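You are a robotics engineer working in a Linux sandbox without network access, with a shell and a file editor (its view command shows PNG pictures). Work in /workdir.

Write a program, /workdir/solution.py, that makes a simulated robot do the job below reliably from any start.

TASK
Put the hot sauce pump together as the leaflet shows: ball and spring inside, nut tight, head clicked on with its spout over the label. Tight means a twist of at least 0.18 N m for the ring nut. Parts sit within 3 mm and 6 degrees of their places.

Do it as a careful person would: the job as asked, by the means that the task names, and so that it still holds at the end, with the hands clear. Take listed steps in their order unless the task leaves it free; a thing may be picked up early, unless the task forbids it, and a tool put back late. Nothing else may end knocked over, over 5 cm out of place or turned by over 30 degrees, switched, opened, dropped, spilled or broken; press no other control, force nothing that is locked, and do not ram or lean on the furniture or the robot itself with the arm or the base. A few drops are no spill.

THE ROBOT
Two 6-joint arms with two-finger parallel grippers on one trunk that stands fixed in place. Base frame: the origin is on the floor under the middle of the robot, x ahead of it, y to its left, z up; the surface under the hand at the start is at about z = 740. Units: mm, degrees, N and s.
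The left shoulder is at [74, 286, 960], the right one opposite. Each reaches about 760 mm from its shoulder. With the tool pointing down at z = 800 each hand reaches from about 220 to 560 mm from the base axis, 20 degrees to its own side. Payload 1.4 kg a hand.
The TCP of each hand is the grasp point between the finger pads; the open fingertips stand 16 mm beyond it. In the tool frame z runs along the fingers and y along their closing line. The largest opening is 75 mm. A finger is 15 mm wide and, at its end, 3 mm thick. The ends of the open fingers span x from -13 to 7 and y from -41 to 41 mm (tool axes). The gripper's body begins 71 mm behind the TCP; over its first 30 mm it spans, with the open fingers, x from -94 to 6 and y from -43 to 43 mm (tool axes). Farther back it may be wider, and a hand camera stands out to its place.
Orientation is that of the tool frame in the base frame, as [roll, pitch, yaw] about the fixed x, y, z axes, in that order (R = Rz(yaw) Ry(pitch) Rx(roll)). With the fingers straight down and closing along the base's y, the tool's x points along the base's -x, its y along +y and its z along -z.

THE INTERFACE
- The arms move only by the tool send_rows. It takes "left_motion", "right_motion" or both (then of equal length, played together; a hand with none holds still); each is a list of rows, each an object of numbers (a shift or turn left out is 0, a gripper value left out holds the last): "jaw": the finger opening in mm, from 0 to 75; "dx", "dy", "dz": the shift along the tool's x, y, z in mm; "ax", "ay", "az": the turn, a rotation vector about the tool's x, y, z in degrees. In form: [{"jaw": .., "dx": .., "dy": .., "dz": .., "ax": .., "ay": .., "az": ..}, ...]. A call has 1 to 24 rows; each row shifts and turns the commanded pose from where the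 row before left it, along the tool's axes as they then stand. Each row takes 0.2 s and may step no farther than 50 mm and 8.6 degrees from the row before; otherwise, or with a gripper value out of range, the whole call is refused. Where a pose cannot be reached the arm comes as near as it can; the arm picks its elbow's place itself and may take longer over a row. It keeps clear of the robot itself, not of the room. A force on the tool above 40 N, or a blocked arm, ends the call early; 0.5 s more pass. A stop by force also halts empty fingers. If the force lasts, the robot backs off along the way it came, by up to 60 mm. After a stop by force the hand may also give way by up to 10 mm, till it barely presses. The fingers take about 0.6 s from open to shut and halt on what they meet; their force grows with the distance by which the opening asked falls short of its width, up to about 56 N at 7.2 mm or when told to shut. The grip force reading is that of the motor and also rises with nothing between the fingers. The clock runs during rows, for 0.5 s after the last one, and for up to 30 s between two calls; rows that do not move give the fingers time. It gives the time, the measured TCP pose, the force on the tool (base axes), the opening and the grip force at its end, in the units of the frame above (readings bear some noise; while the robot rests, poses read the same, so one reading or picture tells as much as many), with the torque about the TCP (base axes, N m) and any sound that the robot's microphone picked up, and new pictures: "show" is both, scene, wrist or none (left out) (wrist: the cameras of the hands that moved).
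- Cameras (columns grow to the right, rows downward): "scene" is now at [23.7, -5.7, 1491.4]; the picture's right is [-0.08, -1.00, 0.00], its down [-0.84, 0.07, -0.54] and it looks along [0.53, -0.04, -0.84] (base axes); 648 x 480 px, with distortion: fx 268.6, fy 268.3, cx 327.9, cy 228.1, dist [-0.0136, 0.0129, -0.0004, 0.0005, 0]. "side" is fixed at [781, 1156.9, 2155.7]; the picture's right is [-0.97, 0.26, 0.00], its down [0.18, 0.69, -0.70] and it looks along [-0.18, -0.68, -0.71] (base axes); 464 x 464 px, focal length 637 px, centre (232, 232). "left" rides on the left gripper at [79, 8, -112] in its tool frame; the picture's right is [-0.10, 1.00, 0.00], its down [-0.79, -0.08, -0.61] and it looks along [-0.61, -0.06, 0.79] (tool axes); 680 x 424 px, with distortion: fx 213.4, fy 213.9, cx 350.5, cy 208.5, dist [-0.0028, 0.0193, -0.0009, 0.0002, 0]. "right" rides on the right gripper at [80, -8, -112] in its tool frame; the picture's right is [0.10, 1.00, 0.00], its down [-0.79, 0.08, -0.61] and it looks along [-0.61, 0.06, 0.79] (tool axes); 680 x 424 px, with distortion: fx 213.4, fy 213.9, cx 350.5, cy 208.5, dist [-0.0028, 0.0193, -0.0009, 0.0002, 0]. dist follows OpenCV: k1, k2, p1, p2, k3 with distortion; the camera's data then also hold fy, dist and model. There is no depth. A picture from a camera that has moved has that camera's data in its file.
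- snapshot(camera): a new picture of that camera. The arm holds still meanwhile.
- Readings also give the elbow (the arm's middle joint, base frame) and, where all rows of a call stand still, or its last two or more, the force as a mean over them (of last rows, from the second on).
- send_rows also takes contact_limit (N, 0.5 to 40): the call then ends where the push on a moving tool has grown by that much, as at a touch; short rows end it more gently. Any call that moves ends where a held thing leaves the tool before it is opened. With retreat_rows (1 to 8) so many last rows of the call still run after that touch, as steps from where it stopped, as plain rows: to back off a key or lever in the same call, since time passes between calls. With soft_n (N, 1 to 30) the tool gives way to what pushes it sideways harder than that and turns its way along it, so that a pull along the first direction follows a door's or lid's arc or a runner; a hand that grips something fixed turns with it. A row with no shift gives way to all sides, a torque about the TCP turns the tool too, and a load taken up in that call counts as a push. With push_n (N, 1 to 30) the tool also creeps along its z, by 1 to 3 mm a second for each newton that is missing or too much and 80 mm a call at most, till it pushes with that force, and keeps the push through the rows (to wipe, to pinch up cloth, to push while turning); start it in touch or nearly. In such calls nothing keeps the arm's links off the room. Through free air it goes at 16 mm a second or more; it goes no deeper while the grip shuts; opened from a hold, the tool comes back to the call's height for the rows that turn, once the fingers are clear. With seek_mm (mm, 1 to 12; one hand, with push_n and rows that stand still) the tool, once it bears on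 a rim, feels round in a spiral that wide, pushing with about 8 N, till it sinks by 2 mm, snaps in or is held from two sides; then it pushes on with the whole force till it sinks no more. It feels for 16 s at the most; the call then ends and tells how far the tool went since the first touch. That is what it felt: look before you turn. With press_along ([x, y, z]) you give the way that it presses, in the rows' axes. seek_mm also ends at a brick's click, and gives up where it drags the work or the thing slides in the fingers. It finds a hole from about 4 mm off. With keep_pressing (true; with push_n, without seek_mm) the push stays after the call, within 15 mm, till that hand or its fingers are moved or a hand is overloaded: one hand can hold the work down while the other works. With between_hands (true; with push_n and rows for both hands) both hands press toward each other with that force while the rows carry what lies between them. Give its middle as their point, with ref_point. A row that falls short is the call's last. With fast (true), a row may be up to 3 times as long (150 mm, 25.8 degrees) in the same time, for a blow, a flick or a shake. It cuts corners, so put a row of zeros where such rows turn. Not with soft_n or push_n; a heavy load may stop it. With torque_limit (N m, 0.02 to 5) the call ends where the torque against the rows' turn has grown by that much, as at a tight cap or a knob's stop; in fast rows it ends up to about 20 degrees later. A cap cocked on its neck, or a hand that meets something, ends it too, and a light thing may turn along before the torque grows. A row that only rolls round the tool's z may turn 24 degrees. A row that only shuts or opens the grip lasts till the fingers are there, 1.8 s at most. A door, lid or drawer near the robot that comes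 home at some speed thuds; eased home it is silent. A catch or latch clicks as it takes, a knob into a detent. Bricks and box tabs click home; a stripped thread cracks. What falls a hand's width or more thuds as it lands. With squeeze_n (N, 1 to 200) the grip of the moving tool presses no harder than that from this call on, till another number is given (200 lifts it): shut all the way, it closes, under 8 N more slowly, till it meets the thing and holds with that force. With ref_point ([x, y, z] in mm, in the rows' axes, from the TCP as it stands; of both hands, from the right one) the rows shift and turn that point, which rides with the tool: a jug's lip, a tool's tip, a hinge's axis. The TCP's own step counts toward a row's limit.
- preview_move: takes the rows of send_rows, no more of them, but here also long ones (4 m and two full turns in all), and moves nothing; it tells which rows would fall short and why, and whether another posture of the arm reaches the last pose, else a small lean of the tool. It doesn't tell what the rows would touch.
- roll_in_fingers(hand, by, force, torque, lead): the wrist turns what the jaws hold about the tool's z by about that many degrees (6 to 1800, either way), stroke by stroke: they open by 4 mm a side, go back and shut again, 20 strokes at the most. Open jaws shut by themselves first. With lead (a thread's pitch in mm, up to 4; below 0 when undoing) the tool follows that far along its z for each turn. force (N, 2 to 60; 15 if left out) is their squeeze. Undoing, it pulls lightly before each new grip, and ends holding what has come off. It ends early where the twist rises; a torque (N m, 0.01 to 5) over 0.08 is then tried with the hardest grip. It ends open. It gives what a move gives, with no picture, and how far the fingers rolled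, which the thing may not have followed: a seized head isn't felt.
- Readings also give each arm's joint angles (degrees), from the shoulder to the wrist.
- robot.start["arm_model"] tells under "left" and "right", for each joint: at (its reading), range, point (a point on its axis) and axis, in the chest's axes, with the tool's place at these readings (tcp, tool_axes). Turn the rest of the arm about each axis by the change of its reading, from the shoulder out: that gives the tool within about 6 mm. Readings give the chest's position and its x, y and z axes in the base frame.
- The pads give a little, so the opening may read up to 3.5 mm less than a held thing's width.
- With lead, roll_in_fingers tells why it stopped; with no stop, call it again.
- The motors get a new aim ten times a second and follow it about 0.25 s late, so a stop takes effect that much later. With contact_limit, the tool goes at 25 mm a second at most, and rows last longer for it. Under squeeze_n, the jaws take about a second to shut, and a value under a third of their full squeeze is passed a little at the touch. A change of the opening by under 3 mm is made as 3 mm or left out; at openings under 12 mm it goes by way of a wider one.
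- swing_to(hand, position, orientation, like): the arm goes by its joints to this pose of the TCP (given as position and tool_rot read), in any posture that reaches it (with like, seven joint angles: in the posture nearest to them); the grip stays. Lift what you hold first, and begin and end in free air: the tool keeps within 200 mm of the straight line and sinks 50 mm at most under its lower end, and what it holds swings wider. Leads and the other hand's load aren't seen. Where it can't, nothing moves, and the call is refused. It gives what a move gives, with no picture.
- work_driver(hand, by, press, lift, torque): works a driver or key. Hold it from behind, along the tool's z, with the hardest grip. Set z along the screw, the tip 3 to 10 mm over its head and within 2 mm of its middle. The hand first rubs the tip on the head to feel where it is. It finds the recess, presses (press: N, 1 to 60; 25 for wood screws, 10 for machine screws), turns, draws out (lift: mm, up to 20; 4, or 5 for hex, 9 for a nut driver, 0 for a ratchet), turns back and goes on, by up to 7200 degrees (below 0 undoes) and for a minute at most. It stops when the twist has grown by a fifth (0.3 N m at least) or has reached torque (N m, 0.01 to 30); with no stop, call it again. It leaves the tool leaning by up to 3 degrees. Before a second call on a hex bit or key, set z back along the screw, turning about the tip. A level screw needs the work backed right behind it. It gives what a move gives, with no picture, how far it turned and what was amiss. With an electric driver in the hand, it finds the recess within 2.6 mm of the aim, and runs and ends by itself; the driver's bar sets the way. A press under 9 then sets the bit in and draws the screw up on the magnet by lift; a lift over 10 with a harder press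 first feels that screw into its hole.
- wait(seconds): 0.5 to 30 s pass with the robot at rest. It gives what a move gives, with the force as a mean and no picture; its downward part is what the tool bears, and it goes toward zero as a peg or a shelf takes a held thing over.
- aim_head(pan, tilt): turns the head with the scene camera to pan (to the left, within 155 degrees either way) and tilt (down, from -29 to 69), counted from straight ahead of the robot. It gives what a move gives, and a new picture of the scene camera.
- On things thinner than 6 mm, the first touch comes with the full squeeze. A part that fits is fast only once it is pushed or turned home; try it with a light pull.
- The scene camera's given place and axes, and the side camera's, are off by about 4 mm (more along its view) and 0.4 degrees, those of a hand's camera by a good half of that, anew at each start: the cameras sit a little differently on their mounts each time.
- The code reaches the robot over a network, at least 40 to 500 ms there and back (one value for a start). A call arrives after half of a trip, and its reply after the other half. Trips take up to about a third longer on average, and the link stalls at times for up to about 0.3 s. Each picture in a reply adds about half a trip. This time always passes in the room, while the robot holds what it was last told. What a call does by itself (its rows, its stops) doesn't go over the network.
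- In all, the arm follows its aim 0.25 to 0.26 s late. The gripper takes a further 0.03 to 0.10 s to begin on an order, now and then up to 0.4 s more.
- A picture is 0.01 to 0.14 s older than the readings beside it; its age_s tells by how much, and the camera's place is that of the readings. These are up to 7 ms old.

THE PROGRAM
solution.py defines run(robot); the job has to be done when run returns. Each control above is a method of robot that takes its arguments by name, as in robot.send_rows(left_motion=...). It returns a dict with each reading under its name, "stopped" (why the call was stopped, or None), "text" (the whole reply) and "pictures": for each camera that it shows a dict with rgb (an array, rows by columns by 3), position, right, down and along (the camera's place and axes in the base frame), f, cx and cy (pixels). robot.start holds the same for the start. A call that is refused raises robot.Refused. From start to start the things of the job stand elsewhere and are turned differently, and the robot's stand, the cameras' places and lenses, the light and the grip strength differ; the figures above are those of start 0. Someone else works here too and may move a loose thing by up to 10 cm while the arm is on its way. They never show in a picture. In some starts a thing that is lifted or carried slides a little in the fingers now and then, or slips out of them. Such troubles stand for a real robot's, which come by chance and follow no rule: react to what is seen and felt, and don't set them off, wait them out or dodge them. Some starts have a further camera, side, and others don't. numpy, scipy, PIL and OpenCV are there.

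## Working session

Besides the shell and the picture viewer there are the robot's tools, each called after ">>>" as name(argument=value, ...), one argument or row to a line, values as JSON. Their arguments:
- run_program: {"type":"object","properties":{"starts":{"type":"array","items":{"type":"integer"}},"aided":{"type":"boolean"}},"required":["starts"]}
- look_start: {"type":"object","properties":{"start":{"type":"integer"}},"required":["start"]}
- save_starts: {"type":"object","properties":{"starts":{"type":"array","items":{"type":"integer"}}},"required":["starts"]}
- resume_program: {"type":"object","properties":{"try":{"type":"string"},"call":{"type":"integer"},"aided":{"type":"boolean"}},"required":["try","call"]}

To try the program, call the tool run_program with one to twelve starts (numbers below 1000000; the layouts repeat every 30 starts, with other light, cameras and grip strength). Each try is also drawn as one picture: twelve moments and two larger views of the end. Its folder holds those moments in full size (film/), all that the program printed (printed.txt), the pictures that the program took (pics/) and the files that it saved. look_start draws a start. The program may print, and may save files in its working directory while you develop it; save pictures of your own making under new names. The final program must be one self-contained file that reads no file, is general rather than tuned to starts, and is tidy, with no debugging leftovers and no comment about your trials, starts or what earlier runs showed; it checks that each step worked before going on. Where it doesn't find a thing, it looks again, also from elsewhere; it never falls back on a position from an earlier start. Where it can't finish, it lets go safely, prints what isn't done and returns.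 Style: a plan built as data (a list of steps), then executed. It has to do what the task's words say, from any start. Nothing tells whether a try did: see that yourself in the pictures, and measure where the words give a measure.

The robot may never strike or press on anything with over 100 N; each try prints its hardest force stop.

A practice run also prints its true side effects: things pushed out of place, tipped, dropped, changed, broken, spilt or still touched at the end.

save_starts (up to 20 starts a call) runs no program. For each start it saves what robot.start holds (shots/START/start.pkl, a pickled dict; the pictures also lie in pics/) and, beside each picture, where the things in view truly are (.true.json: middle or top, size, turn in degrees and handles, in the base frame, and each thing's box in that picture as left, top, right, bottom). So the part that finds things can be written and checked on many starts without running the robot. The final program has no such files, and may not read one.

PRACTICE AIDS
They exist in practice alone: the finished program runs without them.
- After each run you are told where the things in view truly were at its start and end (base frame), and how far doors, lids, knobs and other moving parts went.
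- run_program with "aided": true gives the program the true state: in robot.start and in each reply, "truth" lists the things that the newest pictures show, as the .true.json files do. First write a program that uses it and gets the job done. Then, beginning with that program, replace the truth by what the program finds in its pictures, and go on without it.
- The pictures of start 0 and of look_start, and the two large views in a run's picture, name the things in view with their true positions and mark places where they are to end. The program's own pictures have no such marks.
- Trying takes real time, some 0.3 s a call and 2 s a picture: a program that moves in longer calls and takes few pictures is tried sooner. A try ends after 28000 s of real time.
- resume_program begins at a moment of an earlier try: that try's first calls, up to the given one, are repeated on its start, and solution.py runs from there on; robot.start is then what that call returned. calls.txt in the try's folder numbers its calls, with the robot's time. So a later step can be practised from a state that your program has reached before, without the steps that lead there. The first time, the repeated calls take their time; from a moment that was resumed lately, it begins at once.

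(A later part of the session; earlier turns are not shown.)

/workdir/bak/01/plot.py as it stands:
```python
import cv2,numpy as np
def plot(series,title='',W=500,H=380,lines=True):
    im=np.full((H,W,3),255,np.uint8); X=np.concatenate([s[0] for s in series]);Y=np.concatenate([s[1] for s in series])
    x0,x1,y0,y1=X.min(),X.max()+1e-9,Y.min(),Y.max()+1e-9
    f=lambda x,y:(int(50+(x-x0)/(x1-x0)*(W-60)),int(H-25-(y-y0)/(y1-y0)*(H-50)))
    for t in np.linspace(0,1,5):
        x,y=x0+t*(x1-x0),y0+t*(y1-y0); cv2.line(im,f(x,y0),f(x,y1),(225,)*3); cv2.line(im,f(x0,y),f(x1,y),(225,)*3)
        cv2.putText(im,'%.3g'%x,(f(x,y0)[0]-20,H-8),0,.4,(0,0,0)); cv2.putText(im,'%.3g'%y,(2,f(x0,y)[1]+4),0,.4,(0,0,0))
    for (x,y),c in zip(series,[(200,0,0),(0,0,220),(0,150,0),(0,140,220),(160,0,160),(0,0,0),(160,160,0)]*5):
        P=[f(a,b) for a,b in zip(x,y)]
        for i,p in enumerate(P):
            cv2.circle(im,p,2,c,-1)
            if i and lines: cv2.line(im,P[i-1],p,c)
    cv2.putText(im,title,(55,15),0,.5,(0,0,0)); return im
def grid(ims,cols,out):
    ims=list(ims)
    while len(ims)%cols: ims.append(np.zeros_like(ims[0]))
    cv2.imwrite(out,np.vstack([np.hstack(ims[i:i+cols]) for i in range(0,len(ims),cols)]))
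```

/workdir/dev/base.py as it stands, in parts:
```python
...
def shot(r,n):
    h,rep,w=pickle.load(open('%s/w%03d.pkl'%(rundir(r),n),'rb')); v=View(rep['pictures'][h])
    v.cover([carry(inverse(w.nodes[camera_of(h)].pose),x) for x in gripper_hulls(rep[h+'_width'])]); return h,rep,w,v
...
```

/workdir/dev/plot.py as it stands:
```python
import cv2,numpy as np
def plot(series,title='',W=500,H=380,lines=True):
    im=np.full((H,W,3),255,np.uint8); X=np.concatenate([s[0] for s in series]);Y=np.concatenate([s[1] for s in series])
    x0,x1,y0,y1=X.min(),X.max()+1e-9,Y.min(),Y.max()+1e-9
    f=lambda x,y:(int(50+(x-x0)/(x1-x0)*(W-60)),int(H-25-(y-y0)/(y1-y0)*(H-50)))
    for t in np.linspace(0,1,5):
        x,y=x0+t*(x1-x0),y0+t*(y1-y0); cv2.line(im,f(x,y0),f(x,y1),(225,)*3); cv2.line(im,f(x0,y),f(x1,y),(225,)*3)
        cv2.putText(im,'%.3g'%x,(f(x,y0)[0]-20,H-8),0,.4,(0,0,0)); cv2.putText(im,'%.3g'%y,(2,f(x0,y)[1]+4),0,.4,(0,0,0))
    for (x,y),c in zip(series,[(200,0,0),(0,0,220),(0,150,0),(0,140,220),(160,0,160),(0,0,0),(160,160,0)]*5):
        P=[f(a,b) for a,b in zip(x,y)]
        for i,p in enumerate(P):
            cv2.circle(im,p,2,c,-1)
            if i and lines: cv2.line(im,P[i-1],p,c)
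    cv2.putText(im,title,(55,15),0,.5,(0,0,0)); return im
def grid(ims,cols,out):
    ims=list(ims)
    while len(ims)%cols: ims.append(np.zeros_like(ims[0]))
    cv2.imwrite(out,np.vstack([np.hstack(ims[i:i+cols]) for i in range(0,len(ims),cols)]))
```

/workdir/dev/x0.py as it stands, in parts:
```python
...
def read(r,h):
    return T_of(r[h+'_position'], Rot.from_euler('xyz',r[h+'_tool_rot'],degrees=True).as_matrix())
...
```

View /workdir/runs/038_start77/film.png

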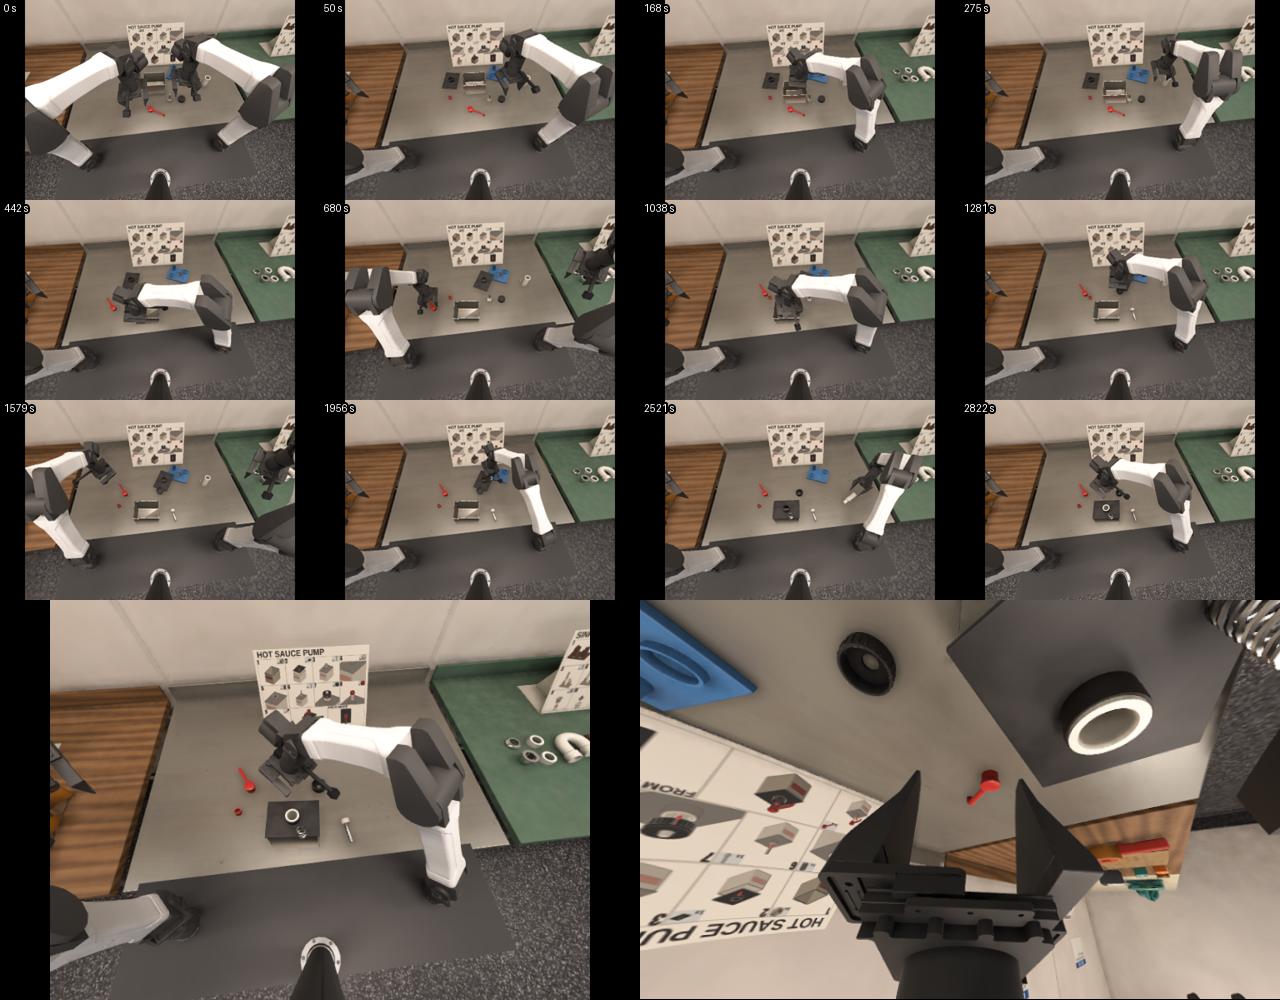

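```bash
cd /workdir && grep -A22 'fit spring' runs/038_start77/out.txt | cut -c1-200; python - <<'E'
import pickle,sys
exec(open('/workdir/dev/base.py').read())
for n in (1,2,5,30,60,90,100):
    try: h,rep,w,v=shot('038:77',n); print(n,[(t['name'],t['centre']) for t in rep.get('truth',[])][:3])
    except Exception as e: print(n,e)
E
```

```text
  [186 2722s] fit spring right 16.9857320445429 10.0
    pic 115 r board 0.66 nut 0.12 spring 0.07
    pic 116 r board 0.63 nut 0.16 spring 0.07
    pic 117 r board 0.64 nut 0.13 spring 0.07
  !! TROUBLE the spring is not where it was @ give_lost < expect < close_on < pick < install
   after pick spring [546, -151] z[766, 811] yaw-89.0 tilt10
put the spring into the barrel: the spring is not where it was
  recover; truth: lid [552, -95] z[739, 795] yaw-121.0 tilt10 | jar [295, 41] z[740, 853] yaw-5.0 tilt0 | nut [469, -55] z[737, 776] yaw102.0 tilt164 | head [515, 213] z[740, 769] yaw116.0 tilt0 | col
    pic 118 r board 0.63 nut 0.13
    pic 119 l board 0.48 nut 0.15
    pic 120 r board 0.58 nut 0.00
    pic 121 r board 0.58 nut 0.16
    pic 122 r board 0.67 nut 0.25
      shifted nut 0.21->0.62 [ 1.44 -1.8  -9.19  1.64  2.72 -1.31]
    pic 123 r board 0.58 nut 0.62
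  [208 2784s] found spring [(481 -54 751 m0.17 s0.46 L), (446 -25 751 m0.17 s0.42 L), (642 -150 751 m0.17 s0.31 L), (484 -72 740 m0.19 s0.30), (439 -42 740 m0.19 s0.29), (481 -27 740 m0.17 s0.27), (67
    pic 124 l board 0.45 nut 0.41 plunger 0.50
    pic 125 r lid 0.56 nut 0.37 head 0.88 barrel 0.76
    pic 126 r nut 0.42 head 0.86
    pic 127 r lid 0.66 board 0.65 nut 0.35 head 0.81 barrel 0.79
Traceback (most recent call last):
  File "solution.py", line 2718, in run
    if not carry_out(w,step): print('Not done'); break
1 [('steel sauce jar', [295.0, 41.0, 796.0]), ('pump lid', [552.0, -95.0, 767.0]), ('pump barrel', [527.0, -380.0, 757.0])]
2 [('steel sauce jar', [295.0, 41.0, 796.0]), ('pump lid', [552.0, -95.0, 767.0]), ('pump barrel', [527.0, -380.0, 757.0])]
5 [('steel sauce jar', [295.0, 41.0, 796.0]), ('pump lid', [552.0, -95.0, 767.0]), ('pump barrel', [527.0, -380.0, 757.0])]
30 [('steel sauce jar', [295.0, 41.0, 796.0]), ('pump lid', [552.0, -95.0, 767.0]), ('pump barrel', [527.0, -380.0, 757.0])]
60 [('steel sauce jar', [295.0, 41.0, 796.0]), ('pump lid', [552.0, -95.0, 767.0]), ('pump barrel', [527.0, -380.0, 757.0])]
90 []
100 []
```

```bash
cd /workdir && ls && wc -l src/* && cat build.sh && cat dev/res.sh && cat src/b_solids.py
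```

```text
bak
build.sh
dev
pics
runs
shots
solution.py
src
start0
tab.py
v
    92 src/a_geometry.py
   260 src/b_solids.py
   134 src/c_kinematics.py
    99 src/d_parts.py
   205 src/e_view.py
   179 src/f_world.py
   140 src/g_rig.py
   414 src/h_plan.py
    70 src/i_eyes.py
   241 src/j_find.py
   177 src/k_scout.py
   252 src/l_handling.py
   287 src/m_assembly.py
    58 src/n_main.py
  2608 total
#!/bin/bash
# build.sh [dev files...]
cd /workdir; cat src/*.py "$@" > solution.py; python - <<'P'
s=open('/workdir/solution.py').read().rstrip('\n')+'\n'; open('/workdir/solution.py','w').write(s); compile(s,'solution.py','exec'); print(len(s.splitlines()),'lines')
P
#!/bin/bash
# res.sh run_dir k : build a resume from checkpoint k; prints the call number
cd /workdir; cat > dev/d2.py <<E
def run(robot):
    robot=begin(robot)
    try:
        w=restore(robot,'/workdir/runs/$1/ck_$2.pkl')
        for step in PLAN[$2+1:${3:-99}]:
            if not carry_out(w,step): print('Not done'); break
    except Exception: traceback.print_exc(file=sys.stdout)
E
./build.sh dev/hook.py dev/hook2.py $EXTRA dev/d2.py; grep "CKPT $2 " runs/$1/out.txt
# --------------------------------------------------------------------------- solids and their edges
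# edges(eye) gives points, tangents, outward directions and whether each point lies on the outline
# (1: unless the thing itself lies behind it, 2: always);
# depth(eye, ends) gives how far each sight line from the eye to an end runs through the solid;
# distance(points) gives how far each point lies outside it.


def span_between(origin, step, low, high):
    step = np.where(np.abs(step) < 1e-9, 1e-9, step)
    a, b = (low - origin) / step, (high - origin) / step
    return np.minimum(a, b), np.maximum(a, b)


def span_within(origin, step, radius):
    a = np.einsum("ij,ij->i", step, step) + 1e-12
    b = step @ origin
    root = np.sqrt(np.maximum(b * b - a * (origin @ origin - radius ** 2), 0))
    return (-b - root) / a, (-b + root) / a


def overlap(*spans):
    low, high = 0.0, 1.0
    for a, b in spans:
        low, high = np.maximum(low, a), np.minimum(high, b)
    return np.maximum(high - low, 0)


def outside_of(*excesses):
    return np.sqrt(sum(np.maximum(e, 0) ** 2 for e in excesses)) + np.minimum(np.max(excesses, axis=0), 0)


def spokes(count):
    a = (np.arange(count) + 0.5) * 2 * math.pi / count
    return np.c_[np.cos(a), np.sin(a), np.zeros(count)]


def segment(a, b, outward, outline, pitch):
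    count = max(2, int(norm(b - a) / pitch))
    share = (np.arange(count)[:, None] + 0.5) / count
    return a + share * (b - a), np.tile(unit(b - a), (count, 1)), np.tile(outward, (count, 1)), np.full(count, int(outline))


@dataclass
class Round:
    """A cylinder along z, with a bore if that is given. Rims and mouths name the ends whose outer and inner edges show."""
    radius: float
    low: float
    high: float
    bore: float = 0.0
    rims: str = "low high"
    mouths: str = ""
    at: np.ndarray = None

    def edges(self, eye, pitch):
        found = []
        for name, z, up in (("low", self.low, -1), ("high", self.high, 1)):
            for radius, side, shown in ((self.radius, 1, self.rims), (self.bore, -1, self.mouths or self.rims)):
                if radius and name in shown:
                    out = spokes(max(12, int(2 * math.pi * radius / pitch)))
                    points = radius * out + z * Z
                    wall_seen = side * np.einsum("ij,ij->i", out, eye - points) > 0
                    face_seen = up * (eye[2] - z) > 0
                    outward = side * out if face_seen else np.tile(up * Z, (len(out), 1))
                    keep = wall_seen | face_seen
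                    found.append((points[keep], np.cross(Z, out)[keep], outward[keep], (wall_seen != face_seen)[keep] + 0))
        away = norm(eye[:2])
        if away > self.radius:
            for side in (-1, 1):
                out = toward(bearing(eye) + side * math.degrees(math.acos(self.radius / away)))
                found.append(segment(self.radius * out + self.low * Z, self.radius * out + self.high * Z, out, True, pitch))
        return found

    def depth(self, eye, ends):
        step = ends - eye
        spans = [span_between(eye[2], step[:, 2], self.low, self.high), span_within(eye[:2], step[:, :2], self.radius)]
        inside = overlap(*spans)
        if self.bore:
            inside = inside - overlap(*spans, span_within(eye[:2], step[:, :2], self.bore))
        return inside * np.linalg.norm(step, axis=1)

    def distance(self, points):
        x, y, z = np.moveaxis(points, -1, 0)
        return outside_of(np.hypot(x, y) - self.radius, np.maximum(self.low - z, z - self.high))


@dataclass
class Turned:
    """A smooth body about the z axis, of which only the outline shows. Its profile lists radius and height."""
    profile: tuple
    at: np.ndarray = None

    def edges(self, eye, pitch):
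        profile, found = np.array(self.profile, float), []
        normals = unit(np.diff(profile, axis=0)[:, ::-1] * (1, -1))
        grazing = (normals * (profile[:-1] - (0, eye[2]))).sum(1) / (normals[:, 0] * norm(eye[:2]) + 1e-9)
        limits = np.arccos(np.clip(grazing, -1, 1))

        def around(angles, pair):
            angles = np.atleast_1d(angles) + math.atan2(eye[1], eye[0])
            return np.c_[pair[0] * np.cos(angles), pair[0] * np.sin(angles), np.full(len(angles), pair[1])]

        for i, side in itertools.product(range(len(normals)), (1, -1)):
            if 0 < limits[i] < math.pi:
                ends = [around(side * limits[i], pair)[0] for pair in (profile[i], profile[i + 1], normals[i])]
                found.append(segment(*ends, True, pitch))
            if i and limits[i] != limits[i - 1] and np.linalg.det(normals[i - 1:i + 1]) > 0:
                count = math.ceil(abs(limits[i] - limits[i - 1]) * profile[i, 0] / pitch)
                angles = side * (limits[i - 1] + (limits[i] - limits[i - 1]) * (np.arange(count) + 0.5) / count)
                outward = around(angles, unit(normals[i] + normals[i - 1]))
                found.append((around(angles, profile[i]), np.cross(Z, around(angles, (1, 0))), outward, np.full(count, 1)))
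        return found

    @cached_property
    def core(self):
        return [Round(min(a[0], b[0]), a[1], b[1]) for a, b in zip(self.profile, self.profile[1:]) if b[1] > a[1]]

    def depth(self, eye, ends):
        return sum(piece.depth(eye, ends) for piece in self.core)

    def distance(self, points):
        return np.min([piece.distance(points) for piece in self.core], axis=0) - 1


@dataclass
class Block:
    """A box about the z axis."""
    half_x: float
    half_y: float
    low: float
    high: float
    creases: bool = True
    at: np.ndarray = None

    def edges(self, eye, pitch):
        low, high = np.array([-self.half_x, -self.half_y, self.low]), np.array([self.half_x, self.half_y, self.high])
        seen, found = (eye < low, eye > high), []
        for along, i, j in ((0, 1, 2), (1, 0, 2), (2, 0, 1)):
            for m, n in ((0, 0), (0, 1), (1, 0), (1, 1)):
                if seen[m][i] + 0 + seen[n][j] in ((1, 2) if self.creases else (1,)):
                    a, outward = low.copy(), np.zeros(3)
                    a[i], a[j] = (low, high)[m][i], (low, high)[n][j]
                    b = a.copy()
                    b[along] = high[along]
                    outward[i if seen[n][j] else j] = 2 * (m if seen[n][j] else n) - 1
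                    found.append(segment(a, b, outward, seen[m][i] != seen[n][j], 1.5 * pitch))
        return found

    def spans(self, eye, step, inset=0.0):
        halves = (self.half_x - inset, self.half_y - inset)
        return [span_between(eye[2], step[:, 2], self.low, self.high)] + [
            span_between(eye[i], step[:, i], -half, half) for i, half in enumerate(halves)]

    def depth(self, eye, ends):
        return overlap(*self.spans(eye, ends - eye)) * np.linalg.norm(ends - eye, axis=1)

    def across(self, points):
        return outside_of(np.abs(points[..., 0]) - self.half_x, np.abs(points[..., 1]) - self.half_y)

    def distance(self, points):
        return outside_of(self.across(points), np.maximum(self.low - points[..., 2], points[..., 2] - self.high))


@dataclass
class Pot(Block):
    """An open box with rounded corners, whose rim shows as a bright line."""
    wall: float = 3.0
    corner: float = 4.5

    def edges(self, eye, pitch):
        half, found = np.array([self.half_x, self.half_y, 0.0]), []
        for out, along in ((X, Y), (-X, Y), (Y, X), (-Y, X)):
            run = (half - self.corner - 2) * along
            for inset, z, outward, on_rim in ((0, self.high, out, True), (self.wall, self.high, -out, True),
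                                              (self.wall, self.low + 4.5, -out, False), (0.3, self.low + 0.7, out - Z, False)):
                middle = (half - inset) * out + z * Z
                found.append(segment(middle - run, middle + run, outward, 2 * on_rim, 1.5 * pitch))
        for signs in ((1, 1, 0), (1, -1, 0), (-1, 1, 0), (-1, -1, 0)):
            middle = (half - self.corner) * signs
            sides = Round(self.corner, self.low + 4, self.high - 4, rims="").edges(eye - middle, 1.5 * pitch)
            found += [(p + middle, t, o, 0 * outline) for p, t, o, outline in sides if (o[0] * signs >= 0).all()]
        return found

    def depth(self, eye, ends):
        step, cut = ends - eye, self.half_x + self.half_y - self.corner
        spans = self.spans(eye, step) + [span_between(eye @ d, step @ d, -cut, cut) for d in (X + Y, X - Y)]
        return (overlap(*spans) - overlap(*spans, *self.spans(eye, step, self.wall))) * np.linalg.norm(step, axis=1)

    def across(self, points):
        return np.abs(super().across(points) + self.wall / 2) - self.wall / 2


@dataclass
class Sphere:
    radius: float
    at: np.ndarray = None

    def edges(self, eye, pitch):
        sine = self.radius / norm(eye)
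        ring = spokes(max(12, int(2 * math.pi * self.radius / pitch))) @ swing_onto(Z, eye).T
        out = sine * unit(eye) + math.sqrt(max(1 - sine ** 2, 0)) * ring
        return [(self.radius * out, np.cross(unit(eye), ring), out, np.full(len(out), 1))]

    def depth(self, eye, ends):
        step = ends - eye
        return overlap(span_within(eye, step, self.radius)) * np.linalg.norm(step, axis=1)

    def distance(self, points):
        return np.linalg.norm(points, axis=-1) - self.radius


@dataclass
class Wires:
    """Bare edges that hide nothing: each a start, an end and an outward direction."""
    lines: list
    at: np.ndarray = None

    def edges(self, eye, pitch):
        return [segment(a, b, outward, True, pitch) for a, b, outward in self.lines]

    def depth(self, eye, ends):
        return np.zeros(len(ends))


PLAIN, DARK, BRIGHT, RED, BLUE = (0, 0, 0), (-1, -1, -1), (1, 1, 1), (1, -0.7, -0.7), (-1, 0, 0.8)
WIRY = None


@dataclass
class Shape:
    """The solids of one thing. Its tint is the way its colour differs from what is usually behind it;
    a wiry thing stands out only by its texture."""
    solids: list
    tint: tuple = PLAIN

    def edges(self, eye, pitch):
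        found = []
        for solid in self.solids:
            if solid.at is None:
                found += solid.edges(eye, pitch)
            else:
                axes = solid.at[:3, :3].T
                found += [(carry(solid.at, p), t @ axes, o @ axes, outline)
                          for p, t, o, outline in solid.edges(carry(inverse(solid.at), eye), pitch)]
        return [np.concatenate(column) for column in zip(*found)]

    def depth(self, eye, ends):
        total = np.zeros(len(ends))
        for solid in self.solids:
            if solid.at is None:
                total += solid.depth(eye, ends)
            else:
                back = inverse(solid.at)
                total += solid.depth(carry(back, eye), carry(back, ends))
        return total

    def distance(self, points):
        return np.min([solid.distance(points if solid.at is None else carry(inverse(solid.at), points))
                       for solid in self.solids], axis=0)
```

```bash
cd /workdir && cat src/n_main.py && cat src/j_find.py
```

```text
# --------------------------------------------------------------------------- the job

ATTEMPTS = 10


@dataclass
class Step:
    what: str
    skill: callable
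    fitting: Fitting = None


PLAN = [
    Step("find the parts", Worker.survey),
    Step("bring the jar within reach", Worker.fetch_jar),
    Step("put the lid on the jar", Worker.fit,
         Fitting(LID, JAR, mouth=118, play=1.0, way=(106,), further=(), seat=105)),
    Step("put the barrel into the lid", Worker.fit,
         Fitting(BARREL, LID, mouth=35, play=1.2, way=(22, 9, -3, -16), further=(-35, -55), seat=-71)),
    Step("drop the ball into the barrel", Worker.fit,
         Fitting(BALL, BARREL, mouth=108, play=2.0, way=(), further=(), seat=11, steepest=30)),
    Step("put the spring into the barrel", Worker.fit,
         Fitting(SPRING, BARREL, mouth=109, play=1.0, way=(96,), further=(87,), seat=31)),
    Step("put the plunger into the barrel", Worker.fit,
         Fitting(PLUNGER, BARREL, mouth=109, play=0.7, way=(96, 84), further=(72,), seat=71)),
    Step("set the ring nut on the neck", Worker.fit,
         Fitting(NUT, LID, mouth=86, play=0.7, way=(70, 55, 38, 23), further=(), seat=25, guide=PLUNGER)),
    Step("tighten the ring nut", Worker.tighten),
    Step("put the portion collar over the rod", Worker.fit,
         Fitting(COLLAR, LID, mouth=86, play=0.8, way=(73, 56, 43), further=(37,), seat=37)),
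    Step("click the head on", Worker.fit,
         Fitting(HEAD, LID, mouth=86, play=0.6, way=(73,), further=(), seat=66, steepest=10)),
    Step("turn the spout over the label", Worker.aim_spout),
    Step("take the hands away", Worker.clear_hands),
]


def carry_out(worker, step):
    """Try a step until it works, recovering in between; tells whether it did."""
    for attempt in range(ATTEMPTS):
        try:
            if attempt:
                worker.recover()
            step.skill(worker, *[step.fitting] if step.fitting else [])
            return True
        except (Trouble, worker.rig.robot.Refused, ValueError) as trouble:
            print(f"{step.what}: {trouble}")
    return False


def run(robot):
    worker = Worker(robot)
    for index, step in enumerate(PLAN):
        if not carry_out(worker, step):
            print("Not done: " + "; ".join(step.what for step in PLAN[index:]) + ".")
            carry_out(worker, Step("let go and take the hands away", Worker.give_up))
            return
    print("The pump is together.")
# --------------------------------------------------------------------------- finding things
# Each picture's cue is laid over level slices above the table and averaged with the other pictures'.
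# Where a slice shows the thing's cross-section, its edges are fitted to tell whether it is really there.

CELL = 3.0
WORK_AREA = np.array([(190.0, -660.0), (860.0, 560.0)])
GROUND = np.stack(np.meshgrid(*[np.arange(low, high, CELL) for low, high in WORK_AREA.T], [TABLE], indexing="ij"), -1)[:, :, 0]
SEARCH_RANGE = 680.0
LEAFLET_FROM = 560.0
LEAFLET_YAWS = np.arange(-125, -55, 2.5)


def cue_image(view, cue, table_colour):
    red, green, blue = np.moveaxis(view.colour / table_colour + 0.05, -1, 0)
    if cue == "dark":
        return step_up(-np.maximum.reduce([red, green, blue]), -0.72, 0.1)
    if cue == "white":
        return step_up(np.minimum.reduce([red, green, blue]), 1.22, 0.1)
    if cue == "red":
        return step_up(1 - green / red, 0.3, 0.1) * step_up(blue / green, 0.8, 0.1)
    if cue == "blue":
        return step_up(1 - red / blue, 0.25, 0.1)
    if cue == "bench":
        return np.maximum(step_up(1 - blue / red, 0.2, 0.08), step_up(1 - np.maximum(red, blue) / green, 0.1, 0.05))
    texture, pale = step_up(view.texture(1.2), 0.55, 0.3), view.colour.min(2) + 20
    if cue == "glint":
        glint = step_up(pale / cv2.morphologyEx(pale, cv2.MORPH_OPEN, disc(13)), 1.13, 0.07)
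        return texture * cv2.dilate(glint * step_up(red / blue, 0.78, 0.08) * step_up(green / red, 0.8, 0.08), disc(3))
    if cue == "pale":
        patch = step_up(pale / cv2.morphologyEx(pale, cv2.MORPH_OPEN, np.ones((55, 55))), 1.17, 0.07)
        return np.maximum(texture, patch * cue_image(view, "white", table_colour))
    return texture


def poses_in(name, stance):
    """The poses in which a thing may rest over the origin in a stance."""
    yaws = np.arange(0, 360, 15) if stance.tilt % 180 and name != HEAD else np.arange(0, KINDS[name].symmetry or 1, 7.5)
    return [frame(axes=turn(yaw * Z)) @ stance_pose(name, stance) for yaw in (LEAFLET_YAWS if name == LEAFLET else yaws)]


def cross_section(name, pose, level):
    """Weights that compare a slice's cells within the thing with those around it."""
    kind = KINDS[name]
    reach = int((max(kind.radius, kind.height / 2 * is_fallen(pose)) + 24) / CELL)
    cells = CELL * np.stack(np.mgrid[-reach:reach + 1, -reach:reach + 1], -1)
    shape = Shape(kind.shape.solids[:1]) if name in BULKY else kind.shape
    outside = shape.distance(carry(inverse(pose), np.dstack([cells, np.full(cells.shape[:2], level)])))
    within, around = outside < 1, (outside > 7) & (outside < 17)
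    return (within / within.sum()).astype(np.float32), (around / around.sum()).astype(np.float32)


def slice_at(cells, evidence):
    """The share of the pictures that show the cue, and that show a bench, at each cell."""
    sums = np.tile((0.02, 0.0, 0.1), cells.shape[:2] + (1,))
    for view, back, images in evidence:
        ahead = carry(back, cells)
        distance = np.linalg.norm(ahead, axis=-1)
        seen = (distance < SEARCH_RANGE) & (ahead[..., 2] > 0.42 * distance)
        values = sampled(images, view.pixels(ahead[seen]))
        values[:, :2] *= values[:, 2:]
        sums[seen] += values * nearness(distance[seen])[:, None]
    return (sums[..., :2] / sums[..., 2:]).astype(np.float32)


def nearness(distance):
    return (400 / np.maximum(distance, 240)) ** 2


@dataclass
class Shot:
    hand: str
    joints: np.ndarray
    view: View


@dataclass
class Candidate:
    pose: np.ndarray
    match: float        # how well the slices show it
    score: float = 0.0  # how well its edges fit
    spread: tuple = ON_TABLE
    misled: int = 0     # how often the fingers have gone there in vain

    def rating(self):
        return self.score + 0.25 * self.match - 0.12 * self.misled - 0.08 * (self.spread is PROPPED)


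def distinct(name, a, b):
    """Whether two poses of a thing differ by more than a fit would make up."""
    kind = KINDS[name]
    step = gap(a @ frame(kind.height / 2 * Z), b @ frame(kind.height / 2 * Z))
    turned = max(abs(wrap(step[5], kind.symmetry)) if kind.symmetry else 0, angle_between(a[:3, 2], b[:3, 2]))
    return norm(np.r_[step[:3] / 22, turned / 45]) > 1


class Finder:
    def __init__(self, world):
        self.world = world
        self.misses = {name: [] for name in KINDS}      # the poses at which the fingers have not found each thing

    def floors(self, name):
        """The cells of each level surface on which a thing may stand, and which of them are free."""
        world = self.world
        others = world.standing()
        raised = -world.nodes[JAR].pose[2, 3] if world.nodes[JAR].parent == name else 0.0
        floors = [(GROUND + raised * Z, GROUND[..., 0] > (LEAFLET_FROM if name == LEAFLET else 0))]
        for other in others:
            if KINDS[other].plate and name not in BULKY:
                pose = world.pose(other)
                i, j = np.maximum((pose[:2, 3] - 130 - WORK_AREA[0]) // CELL, 0).astype(int)
                cells = GROUND[i:i + 87, j:j + 87] + (pose[2, 3] + KINDS[other].plate - TABLE) * Z
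                floors.append((cells, KINDS[other].shape.solids[0].across(carry(inverse(pose), cells)) < 4))
        for cells, free in floors:
            for other in others:
                free &= KINDS[other].shape.distance(carry(inverse(world.pose(other)), cells + 7 * Z)) > 3.5
        return floors

    def unexplained(self, shot, cue):
        """The part of a picture that shows neither the gripper nor anything known, flat tops apart."""
        world, free = self.world, shot.view.free.copy()
        for name in world.known():
            pose, kind = inverse(world.camera_at(shot)) @ world.pose(name), KINDS[name]
            for solid in kind.shape.solids[:1 if name == BOARD else None]:
                ahead = carry(pose, Shape([solid]).edges(inverse(pose)[:3, 3], 6.0)[0])
                ahead = ahead[(ahead[:, 2] > 20) & (np.linalg.norm(ahead[:, :2], axis=1) < 6 * ahead[:, 2])]
                if len(ahead) > 2:
                    hull = cv2.convexHull(np.round(shot.view.pixels(ahead)).astype(np.int32))
                    cv2.polylines(free, [hull], True, 0, 1 if cue == "glint" and name != JAR else 9)
                    if not (kind.plate and solid is kind.shape.solids[0] and cue != kind.cue):
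                        cv2.fillConvexPoly(free, hull, 0)
        return free

    def evidence(self, shots, cue):
        """For each picture: its view, the base frame in its camera's, and the images of the cue, of the benches
        beside the table and of what is unexplained."""
        found = []
        for shot in shots:
            table_colour = self.table_colour(shot)
            images = [cue_image(shot.view, key, table_colour) for key in (cue, "bench")] + [self.unexplained(shot, cue)]
            found.append((shot.view, inverse(self.world.camera_at(shot)), np.dstack(images).astype(np.float32)))
        return found

    def table_colour(self, shot):
        ahead = carry(inverse(self.world.camera_at(shot)), GROUND[20:160:6, 30:-30:6])
        pixels = shot.view.pixels(ahead[shot.view.shows(ahead)])
        return np.median(sampled(shot.view.colour, pixels) if len(pixels) > 20 else shot.view.colour[:200].reshape(-1, 3), 0)

    def guesses(self, name, shots, middle, radius):
        """The likeliest poses of a thing within the radius of a place: in each stance, or showing only its foot."""
        evidence, peaks = self.evidence(shots, KINDS[name].cue), {}
        stances = [stance for stance in KINDS[name].stances if stance.levels]
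        for cells, free in self.floors(name):
            free &= np.linalg.norm((cells - middle)[..., :2], axis=-1) < radius
            slices = {z: slice_at(cells + z * Z, evidence) for z in {z for stance in stances for z in stance.levels}}
            for stance, pose in ((stance, pose) for stance in stances for pose in poses_in(name, stance)):
                sections = [cross_section(name, pose, level) for level in stance.levels]
                matches = [cv2.filter2D(slices[z][..., 0], -1, a - b) for z, (a, b) in zip(stance.levels, sections)]
                on_bench = cv2.filter2D(slices[stance.levels[0]][..., 1], -1, sections[0][1])
                sorts = {stance.tilt: np.mean(matches, 0)} | ({"foot": matches[0]} if len(matches) > 1 else {})
                for sort, match in sorts.items():
                    match = free * (match - on_bench)
                    tops = (match == ndimage.maximum_filter(match, 9)) & (match > max(0.6 * match.max(), 0.12))
                    peaks.setdefault(sort, []).extend(Candidate(frame(cells[i, j]) @ pose, match[i, j])
                                                      for i, j in np.argwhere(tops[4:-4, 4:-4]) + 4)
        found = []
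        for group in peaks.values():
            group.sort(key=lambda peak: -peak.match)
            room = len(found) + 4
            for peak in group:
                if len(found) < room and peak.match > 0.65 * group[0].match:
                    if all(distinct(name, peak.pose, other.pose) for other in found):
                        found.append(peak)
        return found

    def trial(self, name, pose, spread, shots, most):
        """The mean score of a thing in the pictures that show it best, and a copy of the world with it fitted to them.
        A single picture counts for half."""
        world = copy.deepcopy(self.world)
        world.put(name, pose, spread)
        kind, ranked, scores, weights = KINDS[name], [], [], []
        for shot in shots:
            ahead = inverse(world.camera_at(shot)) @ pose
            if norm(ahead[:3, 3]) < SEARCH_RANGE:
                world.revisit(shot)
                share = edges_in(shot.view, kind.shape, ahead, world.blockers(camera_of(shot.hand), name), 6.0).share
                ranked.append((share ** 2 * nearness(norm(ahead[:3, 3])), shot))
        for weight, shot in sorted(ranked, key=lambda entry: -entry[0])[:most]:
            if weight > 0.08:
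                world.revisit(shot)
                fit = world.fit(shot.view, shot.hand, name)
                weight = min(weight, fit.edges.share ** 2 * nearness(norm(fit.pose[:3, 3]))) if fit.score else weight
                if fit.score > GOOD_FIT:
                    world.absorb(shot.hand, name, fit)
                scores.append(fit.score)
                weights.append(weight)
        for hand in HANDS:
            world.revisit(Shot(hand, self.world.joints[hand], None))
        return np.dot(scores, weights) / (sum(weights) + 0.05) * min(len(scores) / 2, 1), world

    def rated(self, name, guess, shots, most=4):
        score, world = self.trial(name, guess.pose, guess.spread, shots, most)
        pose = world.pose(name)
        misled = sum(not distinct(name, pose, miss) for miss in self.misses[name])
        return replace(guess, pose=pose, score=score + stance_of(name, pose).handicap, misled=misled)

    def candidates(self, name, shots, middle, radius):
        """The poses at which the pictures may show a thing that is not known, the best first."""
        found = [self.rated(name, guess, shots) for guess in self.guesses(name, shots, middle, radius)]
        return sorted(found, key=Candidate.rating, reverse=True)

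    def reconsidered(self, name, found, shots):
        """The best of some doubtful candidates, each tried again shifted, and propped up on something."""
        variants = []
        for candidate, way in itertools.product(found, (X, Y, -X, -Y)):
            variants.append(replace(candidate, pose=moved(candidate.pose, 15 * way)))
            if name not in (BALL, JAR, BOARD):
                variants.append(replace(candidate, pose=nudged(candidate.pose, np.r_[9 * Z, 10 * way]), spread=PROPPED))
        variants = sorted((self.rated(name, variant, shots) for variant in variants), key=Candidate.rating)
        return max(found + [self.rated(name, variant, shots, 12) for variant in variants[-3:]], key=Candidate.rating)

    def accept(self, name, candidate, shots):
        self.world.adopt(self.trial(name, candidate.pose, candidate.spread, shots, 12)[1])

    def label_vote(self, shots):
        """Above zero if the pictures show the label on the side of the jar where it is expected, or none opposite."""
        vote = 0.0
        for side in (1, -1):
            red, weight = 0.0, 0.0
            for shot in shots:
                pose = inverse(self.world.camera_at(shot)) @ self.world.pose(JAR)
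                ahead = carry(pose, LABEL * (side, side, 1))
                facing = side * pose[:3, 1] @ unit(ahead.mean(0))
                seen = shot.view.shows(ahead)
                if facing > 0.1 and seen.sum() > 6:
                    image = cue_image(shot.view, "red", self.table_colour(shot))
                    red += facing * sampled(image, shot.view.pixels(ahead[seen])).sum() / len(seen)
                    weight += facing * seen.mean()
            vote += side * (red - 0.2 * weight) / max(weight, 1.0)
        return vote
```

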